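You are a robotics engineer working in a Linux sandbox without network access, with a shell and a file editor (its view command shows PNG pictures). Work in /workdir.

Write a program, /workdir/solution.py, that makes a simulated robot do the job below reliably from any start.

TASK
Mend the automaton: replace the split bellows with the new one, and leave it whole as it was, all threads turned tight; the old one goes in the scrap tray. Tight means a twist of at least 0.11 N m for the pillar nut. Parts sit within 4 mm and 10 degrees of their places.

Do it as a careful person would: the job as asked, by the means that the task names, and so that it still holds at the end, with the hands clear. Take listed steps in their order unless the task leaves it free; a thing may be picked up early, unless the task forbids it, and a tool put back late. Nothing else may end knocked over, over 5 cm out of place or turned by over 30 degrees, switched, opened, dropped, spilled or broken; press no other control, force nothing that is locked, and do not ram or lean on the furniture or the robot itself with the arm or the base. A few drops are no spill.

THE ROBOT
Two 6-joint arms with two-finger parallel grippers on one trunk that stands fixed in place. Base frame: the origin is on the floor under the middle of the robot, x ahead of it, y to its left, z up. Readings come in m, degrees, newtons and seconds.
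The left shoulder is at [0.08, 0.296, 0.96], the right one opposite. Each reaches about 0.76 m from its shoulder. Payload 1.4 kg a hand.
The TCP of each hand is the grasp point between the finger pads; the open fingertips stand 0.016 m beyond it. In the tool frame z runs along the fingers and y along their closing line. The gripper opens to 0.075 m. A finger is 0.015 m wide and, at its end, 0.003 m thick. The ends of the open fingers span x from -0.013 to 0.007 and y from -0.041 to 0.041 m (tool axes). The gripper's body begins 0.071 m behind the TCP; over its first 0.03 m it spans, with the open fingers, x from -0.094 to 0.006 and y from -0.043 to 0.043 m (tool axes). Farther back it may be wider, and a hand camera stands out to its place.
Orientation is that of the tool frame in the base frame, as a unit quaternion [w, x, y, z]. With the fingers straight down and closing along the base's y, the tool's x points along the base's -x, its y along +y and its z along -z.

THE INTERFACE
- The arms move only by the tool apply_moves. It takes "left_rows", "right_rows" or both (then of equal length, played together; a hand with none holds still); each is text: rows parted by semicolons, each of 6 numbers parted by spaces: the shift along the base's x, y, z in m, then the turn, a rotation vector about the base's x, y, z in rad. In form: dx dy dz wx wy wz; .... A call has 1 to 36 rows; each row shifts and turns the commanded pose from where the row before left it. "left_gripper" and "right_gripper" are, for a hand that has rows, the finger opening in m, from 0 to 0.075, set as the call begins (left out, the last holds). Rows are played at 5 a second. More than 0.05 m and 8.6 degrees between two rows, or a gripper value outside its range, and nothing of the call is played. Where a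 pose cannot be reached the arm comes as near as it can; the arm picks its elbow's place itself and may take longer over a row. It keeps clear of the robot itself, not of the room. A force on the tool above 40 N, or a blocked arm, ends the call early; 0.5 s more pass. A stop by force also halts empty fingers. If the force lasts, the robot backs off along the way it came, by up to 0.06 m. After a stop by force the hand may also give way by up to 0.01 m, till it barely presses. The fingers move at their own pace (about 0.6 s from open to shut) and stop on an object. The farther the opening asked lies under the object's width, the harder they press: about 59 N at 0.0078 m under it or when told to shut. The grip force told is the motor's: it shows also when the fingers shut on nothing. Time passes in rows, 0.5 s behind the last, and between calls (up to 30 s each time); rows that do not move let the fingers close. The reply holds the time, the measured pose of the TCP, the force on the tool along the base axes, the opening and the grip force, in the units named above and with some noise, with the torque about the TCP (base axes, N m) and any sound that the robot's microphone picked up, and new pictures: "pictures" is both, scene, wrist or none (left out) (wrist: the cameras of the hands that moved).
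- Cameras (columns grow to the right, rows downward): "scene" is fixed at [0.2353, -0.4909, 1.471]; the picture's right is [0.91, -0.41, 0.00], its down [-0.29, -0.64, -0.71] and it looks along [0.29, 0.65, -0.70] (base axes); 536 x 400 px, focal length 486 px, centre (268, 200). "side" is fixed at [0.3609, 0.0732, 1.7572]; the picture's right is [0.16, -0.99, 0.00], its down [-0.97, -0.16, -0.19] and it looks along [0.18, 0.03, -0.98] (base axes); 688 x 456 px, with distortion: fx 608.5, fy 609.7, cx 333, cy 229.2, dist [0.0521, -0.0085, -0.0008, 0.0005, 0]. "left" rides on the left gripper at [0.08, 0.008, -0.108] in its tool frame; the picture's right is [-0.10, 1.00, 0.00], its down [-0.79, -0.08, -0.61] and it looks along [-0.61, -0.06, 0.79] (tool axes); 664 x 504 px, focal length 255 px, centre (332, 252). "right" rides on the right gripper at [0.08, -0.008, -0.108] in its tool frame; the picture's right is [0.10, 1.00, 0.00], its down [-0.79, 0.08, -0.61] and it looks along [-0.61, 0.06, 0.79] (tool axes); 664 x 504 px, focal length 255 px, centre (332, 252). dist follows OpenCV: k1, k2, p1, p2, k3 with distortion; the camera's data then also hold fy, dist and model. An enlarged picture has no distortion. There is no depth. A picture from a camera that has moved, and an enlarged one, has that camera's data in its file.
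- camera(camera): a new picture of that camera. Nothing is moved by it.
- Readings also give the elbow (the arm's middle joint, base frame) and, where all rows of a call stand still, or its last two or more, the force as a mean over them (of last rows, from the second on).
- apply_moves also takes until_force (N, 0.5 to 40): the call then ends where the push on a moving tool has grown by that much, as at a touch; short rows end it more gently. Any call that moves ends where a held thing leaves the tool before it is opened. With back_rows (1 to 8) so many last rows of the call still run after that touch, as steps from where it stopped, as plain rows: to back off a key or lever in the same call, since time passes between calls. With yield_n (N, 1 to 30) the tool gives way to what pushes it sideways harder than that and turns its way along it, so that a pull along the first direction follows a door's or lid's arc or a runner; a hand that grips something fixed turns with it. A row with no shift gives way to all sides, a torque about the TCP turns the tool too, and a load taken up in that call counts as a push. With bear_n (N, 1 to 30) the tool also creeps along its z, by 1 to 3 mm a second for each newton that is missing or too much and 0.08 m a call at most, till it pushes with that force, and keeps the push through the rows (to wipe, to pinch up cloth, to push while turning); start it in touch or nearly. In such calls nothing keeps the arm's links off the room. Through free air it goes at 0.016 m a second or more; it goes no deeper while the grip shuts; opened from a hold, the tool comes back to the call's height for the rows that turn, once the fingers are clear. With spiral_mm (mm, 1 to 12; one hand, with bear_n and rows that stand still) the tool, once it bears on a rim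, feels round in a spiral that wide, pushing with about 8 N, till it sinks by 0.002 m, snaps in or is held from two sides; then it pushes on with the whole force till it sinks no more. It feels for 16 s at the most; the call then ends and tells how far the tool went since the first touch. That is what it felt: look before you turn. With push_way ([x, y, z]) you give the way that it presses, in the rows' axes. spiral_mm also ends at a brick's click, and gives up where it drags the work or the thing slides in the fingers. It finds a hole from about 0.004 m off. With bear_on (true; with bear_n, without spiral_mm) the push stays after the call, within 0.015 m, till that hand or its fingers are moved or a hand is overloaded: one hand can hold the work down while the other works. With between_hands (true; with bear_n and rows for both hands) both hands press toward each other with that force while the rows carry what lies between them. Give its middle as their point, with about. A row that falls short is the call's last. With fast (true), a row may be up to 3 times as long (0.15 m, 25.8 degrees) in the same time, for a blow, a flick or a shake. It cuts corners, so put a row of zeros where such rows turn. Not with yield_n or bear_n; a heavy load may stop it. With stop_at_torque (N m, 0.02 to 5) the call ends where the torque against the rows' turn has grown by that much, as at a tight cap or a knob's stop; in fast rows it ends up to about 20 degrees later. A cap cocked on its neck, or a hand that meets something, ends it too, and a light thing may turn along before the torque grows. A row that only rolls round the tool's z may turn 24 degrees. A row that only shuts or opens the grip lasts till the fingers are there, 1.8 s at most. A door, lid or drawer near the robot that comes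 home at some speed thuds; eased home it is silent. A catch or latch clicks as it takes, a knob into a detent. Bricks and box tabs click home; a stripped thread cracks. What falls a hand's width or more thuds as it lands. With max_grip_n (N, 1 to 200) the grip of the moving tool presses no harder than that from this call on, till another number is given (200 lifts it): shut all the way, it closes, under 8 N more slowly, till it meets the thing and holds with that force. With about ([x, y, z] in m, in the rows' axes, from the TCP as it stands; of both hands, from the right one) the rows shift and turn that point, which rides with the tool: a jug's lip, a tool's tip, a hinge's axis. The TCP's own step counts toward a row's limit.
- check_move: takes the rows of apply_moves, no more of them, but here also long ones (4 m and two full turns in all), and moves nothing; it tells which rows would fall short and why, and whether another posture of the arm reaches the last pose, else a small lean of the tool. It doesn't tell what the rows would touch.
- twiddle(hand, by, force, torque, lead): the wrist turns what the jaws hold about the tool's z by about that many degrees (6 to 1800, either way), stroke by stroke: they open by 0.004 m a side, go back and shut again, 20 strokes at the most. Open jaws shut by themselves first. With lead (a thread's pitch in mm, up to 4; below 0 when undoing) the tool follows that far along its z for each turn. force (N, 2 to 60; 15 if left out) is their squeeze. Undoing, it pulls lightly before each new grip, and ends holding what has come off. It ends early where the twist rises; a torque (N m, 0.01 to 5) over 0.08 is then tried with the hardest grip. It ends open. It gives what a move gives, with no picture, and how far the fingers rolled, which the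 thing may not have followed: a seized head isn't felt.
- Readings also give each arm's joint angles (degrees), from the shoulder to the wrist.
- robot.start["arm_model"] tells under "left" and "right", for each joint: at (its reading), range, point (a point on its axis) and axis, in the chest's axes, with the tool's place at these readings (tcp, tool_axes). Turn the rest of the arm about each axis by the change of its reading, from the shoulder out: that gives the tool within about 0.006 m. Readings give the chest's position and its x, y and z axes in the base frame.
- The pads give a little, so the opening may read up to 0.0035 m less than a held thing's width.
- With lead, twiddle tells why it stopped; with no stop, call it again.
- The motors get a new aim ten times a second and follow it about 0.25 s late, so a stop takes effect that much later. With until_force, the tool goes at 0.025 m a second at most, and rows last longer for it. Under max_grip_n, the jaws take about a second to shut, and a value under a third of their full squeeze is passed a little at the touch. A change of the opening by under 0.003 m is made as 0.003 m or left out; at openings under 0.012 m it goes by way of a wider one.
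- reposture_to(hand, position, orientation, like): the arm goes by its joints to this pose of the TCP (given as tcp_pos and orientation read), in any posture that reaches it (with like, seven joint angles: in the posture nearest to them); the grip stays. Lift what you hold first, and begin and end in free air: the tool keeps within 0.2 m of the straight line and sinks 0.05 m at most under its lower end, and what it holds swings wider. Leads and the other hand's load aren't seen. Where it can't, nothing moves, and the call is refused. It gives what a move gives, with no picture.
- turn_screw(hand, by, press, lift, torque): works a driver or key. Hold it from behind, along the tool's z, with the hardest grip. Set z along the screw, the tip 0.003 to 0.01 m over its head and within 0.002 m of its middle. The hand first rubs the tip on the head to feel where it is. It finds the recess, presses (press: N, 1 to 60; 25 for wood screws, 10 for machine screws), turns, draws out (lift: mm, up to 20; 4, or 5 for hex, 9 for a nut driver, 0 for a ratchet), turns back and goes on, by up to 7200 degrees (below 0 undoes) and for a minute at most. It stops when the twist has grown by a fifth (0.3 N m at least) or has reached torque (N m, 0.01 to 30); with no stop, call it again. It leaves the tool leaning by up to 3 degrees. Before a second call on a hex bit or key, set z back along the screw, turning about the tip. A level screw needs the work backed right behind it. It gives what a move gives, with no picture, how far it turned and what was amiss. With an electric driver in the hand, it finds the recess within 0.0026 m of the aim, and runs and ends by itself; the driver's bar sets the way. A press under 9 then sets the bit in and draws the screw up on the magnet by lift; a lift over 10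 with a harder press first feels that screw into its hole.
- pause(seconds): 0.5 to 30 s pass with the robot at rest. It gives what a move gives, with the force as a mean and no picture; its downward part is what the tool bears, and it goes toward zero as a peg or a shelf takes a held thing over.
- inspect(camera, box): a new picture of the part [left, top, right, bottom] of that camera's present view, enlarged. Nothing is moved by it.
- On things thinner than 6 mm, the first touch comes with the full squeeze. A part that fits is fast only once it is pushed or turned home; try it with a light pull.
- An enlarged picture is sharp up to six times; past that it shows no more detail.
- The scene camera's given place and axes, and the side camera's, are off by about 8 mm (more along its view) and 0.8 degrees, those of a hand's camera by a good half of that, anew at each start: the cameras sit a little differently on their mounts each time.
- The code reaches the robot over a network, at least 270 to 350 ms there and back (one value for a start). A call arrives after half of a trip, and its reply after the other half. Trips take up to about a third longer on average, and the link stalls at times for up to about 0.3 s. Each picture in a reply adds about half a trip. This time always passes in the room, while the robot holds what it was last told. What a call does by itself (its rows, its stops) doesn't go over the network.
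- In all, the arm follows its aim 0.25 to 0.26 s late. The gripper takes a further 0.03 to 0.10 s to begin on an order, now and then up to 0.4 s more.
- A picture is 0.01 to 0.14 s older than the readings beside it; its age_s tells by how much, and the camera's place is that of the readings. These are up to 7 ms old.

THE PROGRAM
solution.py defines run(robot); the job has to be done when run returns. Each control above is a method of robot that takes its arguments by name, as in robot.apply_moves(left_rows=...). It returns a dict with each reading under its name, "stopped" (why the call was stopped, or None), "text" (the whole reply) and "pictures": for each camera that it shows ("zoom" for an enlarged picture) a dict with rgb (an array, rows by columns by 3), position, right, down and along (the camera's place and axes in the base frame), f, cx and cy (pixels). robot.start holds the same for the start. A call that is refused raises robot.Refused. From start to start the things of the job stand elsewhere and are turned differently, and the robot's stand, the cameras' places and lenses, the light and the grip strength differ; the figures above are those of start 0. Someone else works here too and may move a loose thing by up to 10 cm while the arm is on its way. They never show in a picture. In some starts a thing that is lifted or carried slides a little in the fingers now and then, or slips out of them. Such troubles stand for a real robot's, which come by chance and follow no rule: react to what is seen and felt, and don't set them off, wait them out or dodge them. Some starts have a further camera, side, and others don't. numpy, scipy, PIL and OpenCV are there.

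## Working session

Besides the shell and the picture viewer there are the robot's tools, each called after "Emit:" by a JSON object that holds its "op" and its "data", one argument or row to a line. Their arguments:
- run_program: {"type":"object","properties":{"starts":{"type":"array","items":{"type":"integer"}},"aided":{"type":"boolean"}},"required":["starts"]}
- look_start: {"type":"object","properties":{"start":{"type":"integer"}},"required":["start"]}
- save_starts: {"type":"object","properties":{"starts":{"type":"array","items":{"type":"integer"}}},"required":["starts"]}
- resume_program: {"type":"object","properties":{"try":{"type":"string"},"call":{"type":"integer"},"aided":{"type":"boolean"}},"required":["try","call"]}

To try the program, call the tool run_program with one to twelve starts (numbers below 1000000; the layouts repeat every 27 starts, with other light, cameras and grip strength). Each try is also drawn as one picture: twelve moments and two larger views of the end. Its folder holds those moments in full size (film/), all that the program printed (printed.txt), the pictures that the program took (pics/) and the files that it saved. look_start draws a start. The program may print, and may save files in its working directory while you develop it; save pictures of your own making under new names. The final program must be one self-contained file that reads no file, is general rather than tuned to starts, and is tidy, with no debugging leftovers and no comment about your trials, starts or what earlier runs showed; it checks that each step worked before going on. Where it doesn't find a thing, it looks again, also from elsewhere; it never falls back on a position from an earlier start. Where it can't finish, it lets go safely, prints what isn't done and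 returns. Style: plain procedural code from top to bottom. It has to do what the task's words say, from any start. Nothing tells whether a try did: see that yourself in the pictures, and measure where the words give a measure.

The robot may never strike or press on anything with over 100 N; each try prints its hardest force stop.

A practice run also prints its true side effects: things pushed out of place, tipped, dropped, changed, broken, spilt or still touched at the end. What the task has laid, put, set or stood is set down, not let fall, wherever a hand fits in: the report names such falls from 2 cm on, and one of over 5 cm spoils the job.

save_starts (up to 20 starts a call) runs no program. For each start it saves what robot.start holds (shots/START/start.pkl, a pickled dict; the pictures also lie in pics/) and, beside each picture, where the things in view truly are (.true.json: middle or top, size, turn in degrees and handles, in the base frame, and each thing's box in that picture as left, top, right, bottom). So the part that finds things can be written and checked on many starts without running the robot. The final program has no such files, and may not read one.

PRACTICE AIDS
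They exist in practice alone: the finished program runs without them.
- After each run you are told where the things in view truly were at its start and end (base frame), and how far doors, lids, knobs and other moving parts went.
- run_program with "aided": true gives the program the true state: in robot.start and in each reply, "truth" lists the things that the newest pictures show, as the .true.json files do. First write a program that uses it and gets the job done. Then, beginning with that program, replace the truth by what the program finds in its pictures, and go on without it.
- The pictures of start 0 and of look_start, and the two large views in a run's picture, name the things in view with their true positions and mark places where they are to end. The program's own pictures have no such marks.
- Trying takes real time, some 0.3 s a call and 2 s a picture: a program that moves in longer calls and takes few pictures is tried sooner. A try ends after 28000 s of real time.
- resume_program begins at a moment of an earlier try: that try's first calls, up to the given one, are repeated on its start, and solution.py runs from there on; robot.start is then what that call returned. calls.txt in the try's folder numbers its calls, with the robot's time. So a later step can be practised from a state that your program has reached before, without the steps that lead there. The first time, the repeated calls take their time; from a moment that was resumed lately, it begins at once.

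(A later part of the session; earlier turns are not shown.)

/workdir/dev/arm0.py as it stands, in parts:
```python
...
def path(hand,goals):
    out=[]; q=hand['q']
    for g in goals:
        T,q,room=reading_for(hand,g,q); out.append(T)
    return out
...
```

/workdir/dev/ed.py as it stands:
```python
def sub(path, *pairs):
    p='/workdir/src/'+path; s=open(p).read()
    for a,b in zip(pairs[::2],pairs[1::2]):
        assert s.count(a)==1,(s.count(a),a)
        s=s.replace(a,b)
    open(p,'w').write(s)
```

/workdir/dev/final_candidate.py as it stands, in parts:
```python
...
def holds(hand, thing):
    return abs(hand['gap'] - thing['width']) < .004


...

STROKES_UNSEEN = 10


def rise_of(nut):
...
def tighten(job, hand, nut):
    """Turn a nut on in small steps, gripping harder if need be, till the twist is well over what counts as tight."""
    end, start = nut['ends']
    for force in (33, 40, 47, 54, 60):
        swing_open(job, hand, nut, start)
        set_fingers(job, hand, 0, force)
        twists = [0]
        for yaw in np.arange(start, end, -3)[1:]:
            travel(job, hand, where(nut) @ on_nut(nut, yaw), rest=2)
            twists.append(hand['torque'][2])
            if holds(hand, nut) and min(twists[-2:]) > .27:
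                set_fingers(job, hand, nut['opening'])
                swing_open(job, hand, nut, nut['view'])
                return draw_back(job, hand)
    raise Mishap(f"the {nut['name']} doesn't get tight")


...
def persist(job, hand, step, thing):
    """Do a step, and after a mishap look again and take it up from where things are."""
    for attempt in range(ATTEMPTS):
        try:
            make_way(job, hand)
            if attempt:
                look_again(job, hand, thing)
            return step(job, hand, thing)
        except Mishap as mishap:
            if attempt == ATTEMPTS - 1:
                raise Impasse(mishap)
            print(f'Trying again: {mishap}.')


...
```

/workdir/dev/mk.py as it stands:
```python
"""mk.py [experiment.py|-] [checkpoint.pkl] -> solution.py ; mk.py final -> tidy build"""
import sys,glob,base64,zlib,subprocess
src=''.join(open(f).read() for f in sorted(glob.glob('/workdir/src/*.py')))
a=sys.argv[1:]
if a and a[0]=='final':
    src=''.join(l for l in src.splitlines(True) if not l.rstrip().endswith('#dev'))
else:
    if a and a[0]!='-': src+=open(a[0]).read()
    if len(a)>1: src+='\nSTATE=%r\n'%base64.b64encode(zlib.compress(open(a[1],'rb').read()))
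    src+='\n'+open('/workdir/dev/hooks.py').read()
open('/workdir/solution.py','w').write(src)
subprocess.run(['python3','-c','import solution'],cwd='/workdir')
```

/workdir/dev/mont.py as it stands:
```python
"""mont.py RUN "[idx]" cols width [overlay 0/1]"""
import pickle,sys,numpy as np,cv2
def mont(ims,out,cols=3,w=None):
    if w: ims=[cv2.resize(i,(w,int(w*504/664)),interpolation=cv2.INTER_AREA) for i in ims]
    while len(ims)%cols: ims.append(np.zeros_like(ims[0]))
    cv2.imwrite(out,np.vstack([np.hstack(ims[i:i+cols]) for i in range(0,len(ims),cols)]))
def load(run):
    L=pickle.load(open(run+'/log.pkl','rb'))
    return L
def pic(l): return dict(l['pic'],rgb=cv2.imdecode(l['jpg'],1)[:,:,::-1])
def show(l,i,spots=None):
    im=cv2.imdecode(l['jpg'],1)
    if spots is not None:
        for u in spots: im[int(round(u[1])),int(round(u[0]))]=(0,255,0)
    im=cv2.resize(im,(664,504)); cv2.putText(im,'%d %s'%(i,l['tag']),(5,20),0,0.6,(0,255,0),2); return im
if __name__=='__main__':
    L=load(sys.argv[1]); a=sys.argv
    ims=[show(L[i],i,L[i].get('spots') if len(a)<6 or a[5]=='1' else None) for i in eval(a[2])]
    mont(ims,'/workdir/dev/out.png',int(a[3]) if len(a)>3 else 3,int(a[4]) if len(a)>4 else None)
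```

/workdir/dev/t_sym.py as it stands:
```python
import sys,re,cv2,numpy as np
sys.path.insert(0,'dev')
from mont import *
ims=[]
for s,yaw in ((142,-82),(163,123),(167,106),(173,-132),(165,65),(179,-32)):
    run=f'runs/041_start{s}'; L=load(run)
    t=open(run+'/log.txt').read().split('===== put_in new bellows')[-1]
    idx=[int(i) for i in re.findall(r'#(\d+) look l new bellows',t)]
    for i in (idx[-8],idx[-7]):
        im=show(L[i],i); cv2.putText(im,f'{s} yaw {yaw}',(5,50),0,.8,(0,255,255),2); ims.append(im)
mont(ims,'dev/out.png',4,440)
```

View /workdir/dev/out.png

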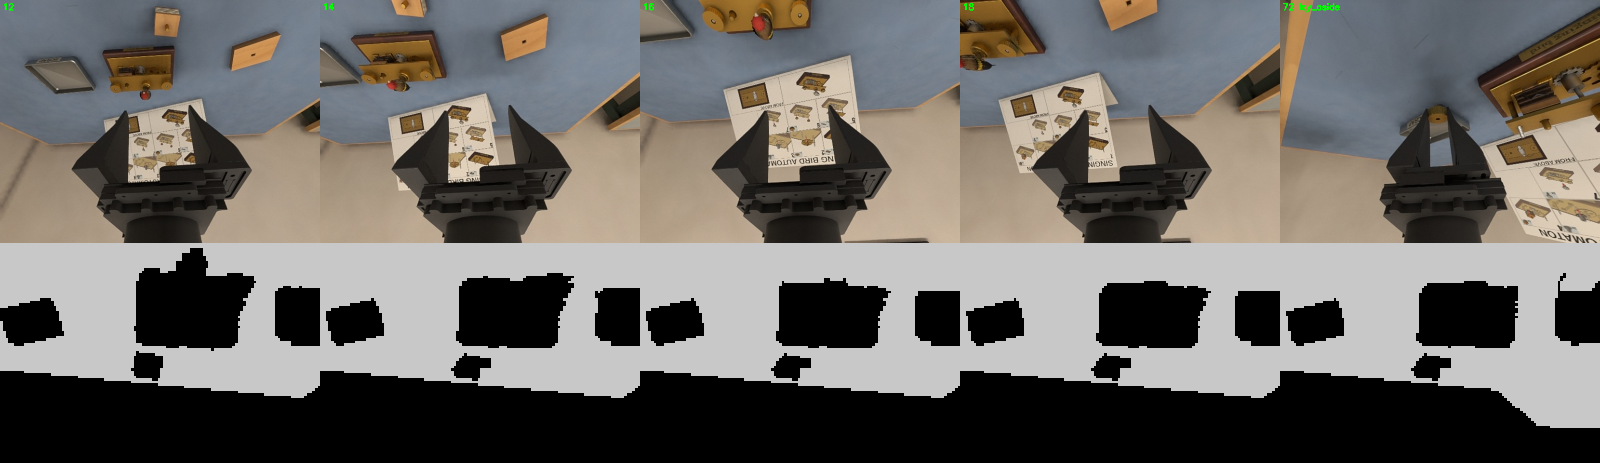

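```bash
cd /workdir && sed -i 's/idx\[-8\],idx\[-7\]/idx[-7],idx[-6]/' dev/t_sym.py && python3 dev/t_sym.py
```

```text
(no output)
```

View /workdir/dev/out.png

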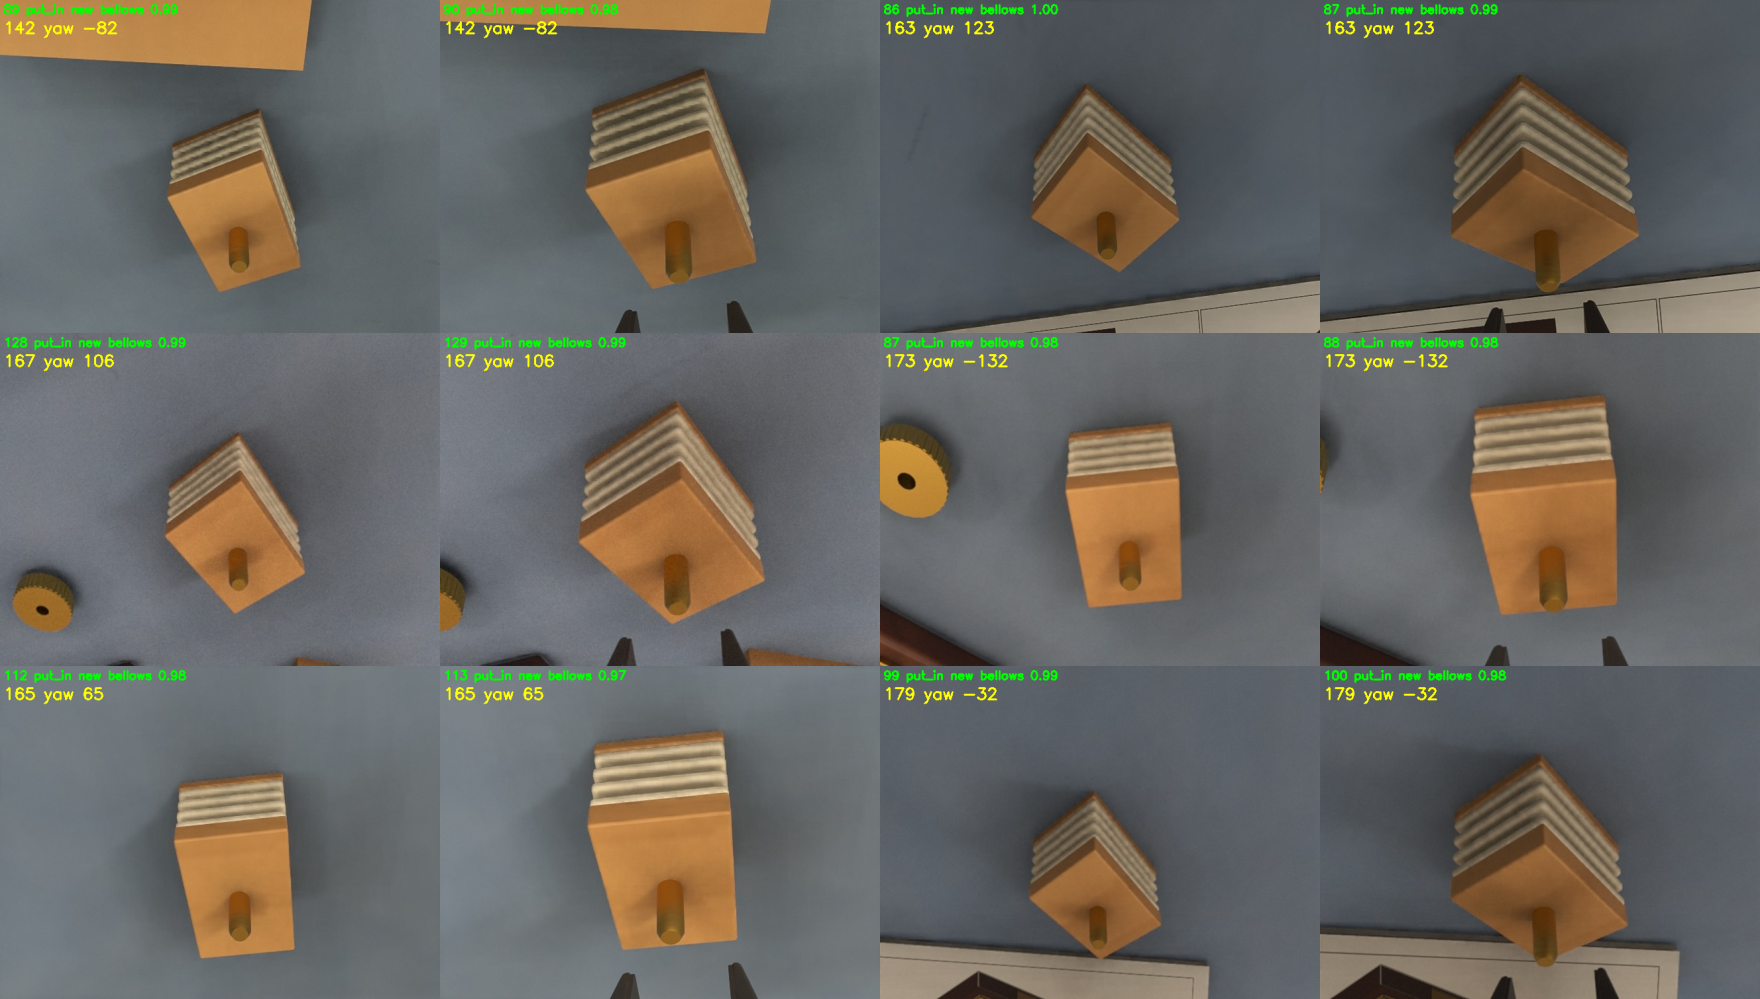

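```bash
cd /workdir && cat src/b_models.py src/c_vision.py
```

```text
# ---------------------------------------------------------------- the things

# Colours of top and side faces: log red/green, log green/blue, log brightness.
TABLE = (-.05, -.05, .3)
WOOD = ((.32, .2, -.35), (.25, .1, -.5))
BRASS = ((.35, .87, .1), (.43, 1.05, -.2))
LABEL = ((.25, .54, -.18),) * 2
STEEL = ((.15, .2, .2), (.18, .27, 0))
PINE = ((.36, .55, .4), (.38, .55, .05))
PIPE = ((.35, .87, -.1), (.5, .95, -.25))
NEW_FOLDS = ((.11, .22, .35),) * 2
OLD_FOLDS = ((.29, .26, -.85),) * 2
RIM = ((.1, .14, .6),) * 2
TIN = ((.1, .14, -.1),) * 2
BORE = ((.3, .5, -1.2), BRASS[1])
FAINT_RIM = .12  # the share of the tray's edges that mirror the table and so hardly show

# Places in the bed's frame: its origin is on the table, x away from the label.
PILLAR_Y = .062
FLOOR_Z = .024
PLATE_Z = .0606
NUT_Z = .0643
STUD_TOP_Z = .078
BOSS_Y = .012
BELLOWS_Y = -.036
FINCH_HEAD = (-.0155, BOSS_Y, .059)  # from the middle of the plate's underside
PITCH = .0008
THREAD = .005
TRAY_MIDDLE = (.045, .032)  # how far from the tray's middle a bellows can lie inside it
NUT_PINCH = (0, 0, .012)
ANY_YAW = range(0, 360, 15)
LOW_TILTS = range(-35, 41, 5)  # how far the hand can lean when it works on the table's top


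def bed_solids():
    solids = [rounded_box(.055, .085, .021, .005, WOOD),
              box(.045, .075, (.021, FLOOR_Z), BRASS),
              box(.0002, .0352, (.0039, .0166), LABEL, (-.055, 0)),
              box(.0255, .0205, (FLOOR_Z, .031), None, (0, BELLOWS_Y))]
    for radius, at in ((.025, (.008, .03)), (.012, (-.011, -.002))):
        solids += [rod(radius, (FLOOR_Z, .031), None, at), rod(.007, (.031, .045), None, at),
                   rod(.0025, (.045, .06), None, at)]
    for y in (-PILLAR_Y, PILLAR_Y):
        solids += [rod(.0038, (FLOOR_Z, PLATE_Z), BRASS, (0, y)),
                   rod(.0024, (PLATE_Z, STUD_TOP_Z), STEEL, (0, y))]
    return solids


def plate_solids():
    return [box(.023, .0724, (0, .0037), BRASS),
            rod(.0101, (.0037, .0174), BRASS, (0, BOSS_Y))]


def finch_solids():
    balls = ((*FINCH_HEAD[::2], .0085), (-.003, .043, .012), (.026, .022, .003), (0, .021, .005))
    ways = np.vstack([np.eye(3), -np.eye(3), corners(1, 1, (-1, 1)) / np.sqrt(3)])
    return [solid(np.vstack([(x, BOSS_Y, z) + (radius + .002) * ways for x, z, radius in balls]), None)]


def nut_solids():
    return [rod(.0127, (.0055, .015), BRASS), rod(.0067, (0, .0055), BRASS), rod(.0029, (-.0001, .0151), BORE)]


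def bellows_solids(folds):
    return [box(.022, .017, (0, .0045), PINE), box(.0215, .0165, (.0045, .027), folds),
            box(.022, .017, (.027, .034), PINE), rod(.0032, (.034, .051), PIPE)]


def tray_solids():
    return [rounded_sheet(.066, .051, (.0205, .0215), .01, RIM),
            rounded_sheet(.0636, .0486, (.021, .0216), .0076, TIN),
            box(.06, .045, (0, .0205), (TABLE, TABLE))]


def hand_solids(gap):
    """The two fingers, the gripper's body and the camera, in the tool's frame."""
    sections = [(.0165, -.007, .0033), (-.002, -.026, .007), (-.08, -.105, .029)]
    fingers = [solid([(x, side * (gap / 2 + y), z) for z, back, thickness in sections[k:k + 2]
                      for x, y in ((.007, -.0005), (.007, thickness), (back, -.0005), (back, .6 * thickness))], None)
               for side in (-1, 1) for k in (0, 1)]
    return fingers + [box(.06, .06, (-.13, -.064), None, (-.045, 0)),
                      box(.06, .035, (-.18, -.09), None, (.06, 0))]


def round_holds(pinch, tilts):
    return [(3 * tilt, grasp(pinch, yaw, tilt)) for tilt in tilts for yaw in ANY_YAW]


def plate_holds():
    """Holds across the plate, as near to its middle as the finch allows, the firmest first."""
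    holds = []
    for rank, tilt in enumerate((0, 5, 10, -20, -25, -30, 15, 20, -15)):
        lean = np.radians(abs(tilt))
        y, yaw = (-.009 - .065 * np.tan(lean), -90) if tilt >= 0 else (.031, 90)
        holds.append((100 * rank, grasp((0, y, .0065 * np.cos(lean) + .007 * np.sin(lean) - .003), yaw, tilt)))
    return holds


def standing(solids, turns, holds=()):
    """A stance: the thing's solids, the yaws at which it looks different, its holds and its own axis."""
    return dict(solids=solids, turns=turns, holds=holds, axis=np.array([0., 0., 1.]))


def lying(solids, lean, roll, pinch, opening):
    """The stance of a thing that has fallen over; the holds that lie most along its axis cost least."""
    pose = grounded(solids, frame(turn=(0, np.radians(lean), 0)) @ upright((0, 0, 0), roll))
    solids = [solid(apply(pose, points_of([body])), body['colour']) for body in solids]
    pinch, axis = np.maximum(apply(pose, pinch), (-1, -1, .0105)), pose[:3, 2]
    fingers, points = hand_solids(opening), edge_points(solids, .002)
    spins, yaws = (ANY_YAW, (0,)) if lean == 180 else (range(-45, 46, 15), (0, 180))
    holds = [frame(pinch, np.radians(spin) * axis) @ grasp((0, 0, 0), yaw, tilt)
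             for spin in spins for yaw in yaws for tilt in LOW_TILTS]
    depths = [max(0, .0005 - apply(hold, points_of(fingers))[:, 2].min()) for hold in holds]
    holds = [raised(hold, depth) for hold, depth in zip(holds, depths) if depth < .003 and hold[2, 2] < -.7]
    holds = [(10 * np.degrees(np.arccos(-hold[:3, 2] @ axis * .999)) + 400 * abs(hold[2, 1]), hold) for hold in holds
             if distance_to(fingers, apply(inv(hold), points)).min() > 0]
    return dict(solids=solids, turns=(0,) if lean == 180 else ANY_YAW, holds=holds, axis=axis)


# Each kind of part has its stances, its grip, the height over its seat at which it meets its
# guide (entry) and comes to rest when it is let go (proud), and the yaws at which it fits.

def nut_kind():
    stances = [standing(nut_solids(), (0,), round_holds(NUT_PINCH, range(15, 36, 5)))]
    stances += [lying(nut_solids(), lean, 0, (0, 0, .0105), .032) for lean in (45, 90, 135, 180)]
    return dict(stances=stances, width=.025, opening=.032, weight=0, entry=.0137, proud=THREAD, yaws=ANY_YAW)


def plate_kind():
    stances = [standing(plate_solids(), ANY_YAW, plate_holds())]
    return dict(stances=stances, width=.046, opening=.062, weight=3, entry=.0174, proud=0, yaws=(0,))


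def bellows_kind(folds):
    stances = [standing(bellows_solids(folds), range(0, 180, 15), round_holds((0, 0, .0435), range(20, 46, 5)))]
    stances += [lying(bellows_solids(folds), 90, roll, (0, 0, .047), .022) for roll in (0, 90)]
    return dict(stances=stances, width=.0064, opening=.022, weight=0, entry=.007, proud=0, yaws=(0, 180))


def add_thing(job, name, pose, parent, stances, **traits):
    """A thing rides on its parent, another thing or a hand; with none it is on the table."""
    job['things'][name] = dict(stances[0], name=name, pose=pose, parent=parent, stances=stances, tried=[], **traits)
    return job['things'][name]


def stands(thing):
    return thing['axis'][2] == 1


def where(thing):
    return thing['pose'] if thing['parent'] is None else where(thing['parent']) @ thing['pose']


def put(thing, pose, parent=None):
    thing.update(parent=parent, pose=pose if parent is None else inv(where(parent)) @ pose)


def table_height(job):
    return where(job['things']['bed'])[2, 3]


def rides_on(thing, other):
    return thing is other or (thing['parent'] is not None and rides_on(thing['parent'], other))


def solids_of(things, view):
    return [body for thing in things for body in placed(thing['solids'], inv(view) @ where(thing))]


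def with_riders(job, thing):
    return [other for other in job['things'].values() if rides_on(other, thing)]


def all_but(job, thing):
    return [other for other in job['things'].values() if not rides_on(other, thing)]


# ---------------------------------------------------------------- fitting edges in pictures

COLOUR_WEIGHT = np.array([2., 1., .7], np.float32)


def camera_pose(picture):
    return from_axes(picture['position'], [picture['right'], picture['down'], picture['along']])


def pixels(picture, points):
    centre = (picture['cx'] - .5, picture['cy'] - .5)
    return points[..., :2] / np.maximum(points[..., 2:], 1e-3) * picture['f'] + centre


def rays(picture, spots):
    centre = (picture['cx'] - .5, picture['cy'] - .5)
    return np.concatenate([(spots - centre) / picture['f'], np.ones_like(spots[..., :1])], -1)


def in_picture(picture, spots):
    height, width = picture['rgb'].shape[:2]
    return (spots > 4).all(-1) & (spots < (width - 5, height - 5)).all(-1)


def tones(picture):
    if 'tones' not in picture:
        light = cv2.GaussianBlur(picture['rgb'].astype(np.float32), (0, 0), .8) + 10
        red, green, blue = cv2.split(light)
        picture['tones'] = np.log(np.dstack([red / green, green / blue, light.mean(2) / 100]))
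    return picture['tones']


def sample(image, spots):
    spots = spots.astype(np.float32)
    return cv2.remap(image, spots[..., 0], spots[..., 1], cv2.INTER_LINEAR,
                     borderMode=cv2.BORDER_REPLICATE)


def cast(solids, ways):
    """The depth and the colour that rays from the origin meet."""
    depth = np.full(len(ways), 9.)
    colour = np.tile(TABLE, (len(ways), 1))
    for body in solids:
        slope = ways @ body['planes'][:, :3].T
        slope[np.abs(slope) < 1e-9] = 1e-9
        reach = -body['planes'][:, 3] / slope
        entries = np.where(slope < 0, reach, -9)
        entry = entries.max(1)
        hit = (entry < np.where(slope > 0, reach, 9).min(1)) & (entry > 0) & (entry < depth)
        depth[hit] = entry[hit]
        colour[hit] = body['colours'][entries[hit].argmax(1)]
    return depth, colour


def outline(solids, spacing):
    """Points on the silhouettes and creases that face the origin, with their directions."""
    points, ways = [], []
    for body in solids:
        front = np.einsum('ijk,ik->ij', body['normals'], body['ends'][:, 0]) < 0
        sharp = np.einsum('ik,ik->i', body['normals'][:, 0], body['normals'][:, 1]) < .6
        ends = body['ends'][(front[:, 0] != front[:, 1]) | (front[:, 0] & sharp)]
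        if body['colour'] and len(ends):
            lengths = norm(ends[:, 1] - ends[:, 0])
            along = (ends[:, 1] - ends[:, 0]) / lengths[:, None]
            total = np.cumsum(lengths)
            marks = np.arange(spacing / 2, total[-1], spacing)
            edge = np.searchsorted(total, marks)
            points.append(ends[edge, 1] - along[edge] * (total[edge] - marks)[:, None])
            ways.append(along[edge])
    return np.vstack(points), np.vstack(ways)


def normals_at(picture, points, ways):
    along = pixels(picture, points + 1e-4 * ways) - pixels(picture, points)
    return along[:, ::-1] * (1, -1) / np.maximum(norm(along), 1e-9)[:, None]


def expected_edges(picture, solids, pose, others, spacing):
    """Visible edge points: in the thing's frame, as pixels, their normals and colour steps."""
    seen = placed(solids, pose)
    points, ways = outline(seen, spacing)
    spots, normals = pixels(picture, points), normals_at(picture, points, ways)
    keep = (points[:, 2] > .02) & in_picture(picture, spots)
    points, spots, normals = points[keep], spots[keep], normals[keep]
    before, on, after = [cast(seen + others, rays(picture, spots + side * normals))
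                         for side in (-1.5, 0, 1.5)]
    steps = (after[1] - before[1]) * COLOUR_WEIGHT
    keep = (on[0] > points[:, 2] - .0008) & (np.nan_to_num(norm(steps)) > .15)
    return apply(inv(pose), points[keep]), spots[keep], normals[keep], steps[keep]


def seek_edges(picture, spots, normals, steps, reach):
    """How far along each normal the expected colour step lies, and a weight for it."""
    offsets = np.arange(-reach - 2, reach + 3)
    lines = sample(tones(picture), spots[:, None] + normals[:, None] * offsets[:, None])
    rise = np.einsum('ijk,ik->ij', (lines[:, 2:] - lines[:, :-2]) * COLOUR_WEIGHT,
                     steps / norm(steps)[:, None] ** 2)
    middle = rise[:, 1:-1]
    peak = (middle >= rise[:, :-2]) & (middle >= rise[:, 2:])
    score = np.minimum(middle, .6) * np.exp(-.5 * (offsets[2:-2] / reach) ** 2) * peak
    best = score.argmax(1)
    a, b, c = [rise[np.arange(len(spots)), best + k] for k in range(3)]
    fraction = np.clip(.5 * (a - c) / np.minimum(a - 2 * b + c, -1e-6), -.5, .5)
    return offsets[best + 2] + fraction, (score.max(1) > .1) * np.minimum(norm(steps), .8)


def refine(pose, misses, weights, prior, spread):
    """Robust least squares for a pose that is known beforehand to within `spread`."""
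    stiffness = 1 / np.square(spread)
    for rounds in range(8):
        miss = misses(pose)
        slopes = np.array([misses(pose @ frame(e[:3], e[3:])) - miss
                           for e in np.eye(6) * 1e-5]).T / 1e-5
        weighted = slopes.T * .3 * weights / (1 + miss ** 2) ** (1 if rounds < 3 else 1.5)
        off = inv(prior) @ pose
        change = -np.linalg.solve(weighted @ slopes + np.diag(stiffness),
                                  weighted @ miss + np.r_[off[:3, 3], turn_of(off)] * stiffness)
        pose = pose @ frame(change[:3], change[3:])
    return pose


def fit(picture, solids, others, prior, spread, start, reaches, spacing, least=20):
    """A thing's pose in the camera's frame, and the share of its edges that are found.

    The share is -1 if fewer than `least` points of its edges can be seen from here.
    """
    pose = start
    for reach in reaches:
        points, spots, normals, steps = expected_edges(picture, solids, pose, others, spacing)
        if len(points) < least:
            return pose, -1
        scale = picture['f'] / np.median(apply(pose, points)[:, 2])
        span = reach * scale
        offsets, weights = seek_edges(picture, spots, normals, steps, int(max(3, span)))
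        found = spots + normals * offsets[:, None]

        def misses(trial):
            return ((pixels(picture, apply(trial, points)) - found) * normals).sum(1) / max(.7, span / 4)

        pose = refine(pose, misses, weights, prior, spread)
    close = np.abs(misses(pose)) * max(.7, span / 4) < max(2, .0008 * scale)
    return pose, np.average((weights > 0) & close, weights=np.minimum(norm(steps), .8) ** 2)


def match(image, trials, across, steps):
    """How well each column of trial places shows the expected colour steps."""
    rise = np.einsum('ijk,ik->ij', sample(image, trials + across) - sample(image, trials - across),
                     steps / norm(steps)[:, None] ** 2)
    return np.average(np.clip(rise, -.2, .5), axis=0, weights=np.minimum(norm(steps), .8))


def slide(picture, solids, others, prior, spread, reach, spacing):
    """Slide a thing's outline over the picture, as far as `reach`, to where it matches best."""
    points, spots, normals, steps = expected_edges(picture, solids, prior, others, spacing)
    if len(points) < 10:
        return prior
    span = reach * picture['f'] / np.median(apply(prior, points)[:, 2])
    stride = max(2, span / 35)
    image = cv2.GaussianBlur(tones(picture), (0, 0), .75 * stride) * COLOUR_WEIGHT
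    offsets = np.arange(-span, span + 1, stride)
    shifts = np.stack(np.meshgrid(offsets, offsets), -1).reshape(-1, 2)
    middle = spots.mean(0)
    matches = []
    for roll in (-4, 0, 4):
        for scale in (.94, 1, 1.06):
            shape = scale * (spots - middle) @ upright((0, 0, 0), roll)[:2, :2].T + middle
            scores = match(image, shape[:, None] + shifts, stride * normals[:, None], steps)
            matches.append((scores.max(), shape + shifts[scores.argmax()]))
    found = max(matches, key=lambda pair: pair[0])[1]
    size = max(4, span)
    return refine(prior, lambda trial: (pixels(picture, apply(trial, points)) - found).ravel() / size,
                  size ** 2 / 4, prior, spread)


def unexplained(picture, known):
    """A wide picture's tones, balanced on the blue table and blank where known solids show."""
    image = tones(picture)
    bluest = image[image[..., 0] < np.percentile(image[..., 0], 25)]
    image = image - np.median(bluest, 0).astype(np.float32) + np.float32(TABLE)
    height, width = image.shape[:2]
    spots = np.stack(np.meshgrid(np.arange(0, width, 4), np.arange(0, height, 4)), -1) + 1.5
    hidden = cast(known, rays(picture, spots.reshape(-1, 2)))[0].reshape(spots.shape[:2]) < 9
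    hidden = cv2.dilate(cv2.resize(hidden.astype(np.uint8), (width, height)), np.ones((7, 7)))
    image[hidden > 0] = np.nan
    image[[0, -1]] = image[:, [0, -1]] = np.nan
    return image


def likeness(found, expected):
    """How well colours agree; the strong ones vary the most with the light."""
    slack = np.maximum(.6 * np.subtract(expected, TABLE), (.12, .16, .9)).astype(np.float32)
    return np.exp(-np.square((found - np.float32(expected)) / slack).sum(-1))


def rummage(picture, view, stance, level, places):
    """How well and where, among some places on a level face of brass, a stance's edges match best."""
    image = cv2.GaussianBlur(tones(picture), (0, 0), 1.5) * COLOUR_WEIGHT
    face, matches = inv(view) @ level, []
    ground = placed([box(.1, .1, (-.01, 0), BRASS, places.mean(0)[:2])], face)
    for yaw in stance['turns']:
        pose = face @ upright(places.mean(0), yaw)
        points, _, normals, steps = expected_edges(picture, stance['solids'], pose, ground, .002)
        if len(points) > 10:
            trials = pixels(picture, apply(pose, points)[:, None] + (places - places.mean(0)) @ face[:3, :3].T)
            scores = match(image, trials, 2 * normals[:, None], steps)
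            matches.append((scores.max(), level @ upright(places[scores.argmax()], yaw)))
    return max(matches, key=lambda match: match[0], default=(0, level))


def comb(picture, image, view, stance, places, size):
    """The poses, in squares of the table round some places, at which a stance's colours match best."""
    marks = np.linspace(-size / 2, size / 2, 25)
    shifts = np.array([(x, y, 0) for x in marks for y in marks])
    spacing = norm(np.ptp(points_of(stance['solids']), axis=0)) / 20
    matches = []
    for place, yaw in [(place, yaw) for place in places for yaw in stance['turns']]:
        pose = inv(view) @ upright(place, yaw)
        solids = placed(stance['solids'], pose)
        points, ways = outline(solids, spacing)
        spots = pixels(picture, points)
        across = normals_at(picture, points, ways) * max(3, size / 32 * picture['f'] / pose[2, 3])
        colours = np.array([cast(solids, rays(picture, spots + side))[1] for side in (-across, across)])
        edge = np.nan_to_num(norm(colours[0] - colours[1])) > .3
        if edge.sum() < 10 or points[:, 2].min() < .02:
            continue
        trials = pixels(picture, points[edge, None] + shifts @ view[:3, :3])
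        scores = (likeness(sample(image, trials - across[edge, None]), colours[0, edge, None])
                  * likeness(sample(image, trials + across[edge, None]), colours[1, edge, None]))
        scores = np.nan_to_num(scores).mean(0)
        matches.append((scores.max(), upright(place + shifts[scores.argmax()], yaw)))
    best = []
    for score, pose in sorted(matches, key=lambda match: -match[0]):
        if score > .1 and all(norm(pose[:3, 3] - other[:3, 3]) > .03 for other in best):
            best.append(pose)
            if len(best) < 4: say('   comb %.2f' % score, stance['axis'].round(1), mm(pose)[[0, 1, 5]].round())  #dev
    return best
```

```bash
cd /workdir && for s in 149 165 177; do echo == $s; grep -n "MISHAP\|=====\|FOUND\|BED MOVED\|STOP" runs/041_start$s/log.txt | cut -c1-130 | grep -v "torque" | head -24; done; cat runs/041_start149/printed.txt | head; ls runs/041_start149
```

```text
== 149
11:FOUND bed [535.58  86.57 735.88   0.     0.    -2.91] [0. 0. 1.]
34:FOUND new bellows [431.15 154.43 736.31   0.    -0.    79.59] [0. 0. 1.]
36:===== lay_aside left nut 57.6
84:===== lay_aside right nut 360.4
140:===== lay_aside plate 866.2
169:===== scrap old bellows 6.2
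181:FOUND tray [ 535.58 -131.59  730.37    0.     -0.     89.24] [0. 0. 1.]
213:===== put_in new bellows 933.9
252:===== put_in plate 1077.9
268:STOP stopped in row 6 (left hand): the held thing left the tool; the commanded pose is now the measured one []
270:MISHAP the plate has slipped out of the fingers
271:===== put_in plate 1113.3
281:FOUND plate [413.83 300.56 737.72   0.     0.   175.31] [0. 0. 1.]
347:===== screw_on left nut 1213.9
355:MISHAP the left nut is not where it was
356:===== screw_on left nut 1226.1
372:FOUND left nut [576.67 299.9  732.77   0.    -0.     1.01] [0. 0. 1.]
462:===== screw_on right nut 1558.7
589:===== check_finch plate 2110.2
== 165
12:FOUND bed [434.19 140.72 736.79  -0.     0.    -1.78] [0. 0. 1.]
60:FOUND new bellows [575.08 296.87 730.6   -0.     0.   153.14] [0. 0. 1.]
62:===== lay_aside left nut 99.3
110:===== lay_aside right nut 385.3
161:===== lay_aside plate 734.4
170:STOP stopped in row 6 (left hand): the held thing left the tool; the commanded pose is now the measured one []
172:MISHAP the plate has slipped out of the fingers
173:===== lay_aside plate 756.8
217:===== scrap old bellows 7.2
229:FOUND tray [ 355.53 -161.71  731.22    0.      0.    113.3 ] [0. 0. 1.]
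260:===== put_in new bellows 842.5
307:===== put_in plate 995.1
355:===== screw_on left nut 1064.0
363:MISHAP the left nut is not where it was
364:===== screw_on left nut 1076.4
381:FOUND left nut [513.53 276.3  731.65  -0.    -0.    -0.58] [0. 0. 1.]
468:===== screw_on right nut 1405.7
578:===== check_finch plate 1810.2
== 177
12:FOUND bed [429.52  34.29 740.28  -0.    -0.    -0.28] [0. 0. 1.]
35:FOUND new bellows [482.41 227.89 736.31  -0.    -0.   112.61] [0. 0. 1.]
37:===== lay_aside left nut 59.0
86:===== lay_aside right nut 359.5
137:===== lay_aside plate 714.8
147:STOP stopped in row 6 (left hand): the held thing left the tool; the commanded pose is now the measured one []
149:MISHAP the plate has slipped out of the fingers
150:===== lay_aside plate 742.1
194:===== scrap old bellows 6.3
206:FOUND tray [ 419.4  -216.97  735.74    0.      0.    122.96] [0. 0. 1.]
237:===== put_in new bellows 821.7
277:===== put_in plate 965.6
325:===== screw_on left nut 1029.7
424:===== screw_on right nut 1355.9
520:===== check_finch plate 1717.3
Trying again: the plate has slipped out of the fingers.
Trying again: the left nut is not where it was.
The bellows is changed and both nuts are tight.
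calls.txt
ck_0.pkl
ck_1.pkl
ck_2.pkl
ck_3.pkl
ck_4.pkl
ck_5.pkl
ck_6.pkl
ck_7.pkl
ck_8.pkl
film
film.png
log.pkl
log.txt
pics
printed.txt
solution.py
```

```bash
cd /workdir && cp -r src dev/src_041 && python3 - <<'E'
import sys; sys.path.insert(0,'dev')
from ed import sub
sub('f_moves.py', """            if holds(hand, nut) and min(twists[-2:]) > .27:
                set_fingers""", """            if holds(hand, nut) and min(twists[-2:]) > TIGHT:
                print(f"The {nut['name']} bears a twist of {twists[-1]:.2f} N m.")
                set_fingers""",
"STROKES_UNSEEN = 10\n", "STROKES_UNSEEN = 10\nTIGHT = .27  # N m: the twist that is asked for, with room for the joints' friction in the reading\n")
sub('g_job.py', """    except Mishap as mishap:
        print(f'While letting go""", """    except (Mishap, job['robot'].Refused) as mishap:
        print(f'While letting go""", """    except Mishap as mishap:
        print(f'While drawing""", """    except (Mishap, job['robot'].Refused) as mishap:
        print(f'While drawing""")
E
python3 dev/mk.py final && python3 dev/undef.py; awk 'length>120' solution.py; grep -n "#dev\|say(\|state(\|LOG\|truth\|open(\|pickle" solution.py | grep -v "swing_open"; grep -n "#" solution.py | cut -c1-140; python3 -m pyflakes solution.py 2>&1 | head; python3 -m pycodestyle --max-line-length=120 solution.py 2>&1 | head; diff dev/final_candidate.py solution.py
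```

```text
undefined set() unused set()
28:# ---------------------------------------------------------------- poses
106:# ---------------------------------------------------------------- solids
185:# ---------------------------------------------------------------- the things
187:# Colours of top and side faces: log red/green, log green/blue, log brightness.
200:FAINT_RIM = .12  # the share of the tray's edges that mirror the table and so hardly show
202:# Places in the bed's frame: its origin is on the table, x away from the label.
210:FINCH_HEAD = (-.0155, BOSS_Y, .059)  # from the middle of the plate's underside
213:TRAY_MIDDLE = (.045, .032)  # how far from the tray's middle a bellows can lie inside it
216:LOW_TILTS = range(-35, 41, 5)  # how far the hand can lean when it works on the table's top
304:# Each kind of part has its stances, its grip, the height over its seat at which it meets its
305:# guide (entry) and comes to rest when it is let go (proud), and the yaws at which it fits.
362:# ---------------------------------------------------------------- fitting edges in pictures
599:# ---------------------------------------------------------------- the arms
605:LEAST_ELBOW = 24  # at this reading the arm is some millimetres short of its full length
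781:# ---------------------------------------------------------------- looking with a hand's camera
1057:# ---------------------------------------------------------------- finding a way
1232:# ---------------------------------------------------------------- taking and placing
1450:# ---------------------------------------------------------------- the nuts
1453:TIGHT = .27  # N m: the twist that is asked for, with room for the joints' friction in the reading
1598:# ---------------------------------------------------------------- the job
1600:BENCH = np.array([.46, .05, .74])  # the part of the bench before the robot, where the search begins
python3.13: No module named pyflakes
python3.13: No module named pycodestyle
1452a1453
> TIGHT = .27  # N m: the twist that is asked for, with room for the joints' friction in the reading
1589c1590,1591
<             if holds(hand, nut) and min(twists[-2:]) > .27:
---
>             if holds(hand, nut) and min(twists[-2:]) > TIGHT:
>                 print(f"The {nut['name']} bears a twist of {twists[-1]:.2f} N m.")
1815c1817
<     except Mishap as mishap:
---
>     except (Mishap, job['robot'].Refused) as mishap:
1825c1827
<     except Mishap as mishap:
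---
>     except (Mishap, job['robot'].Refused) as mishap:
```

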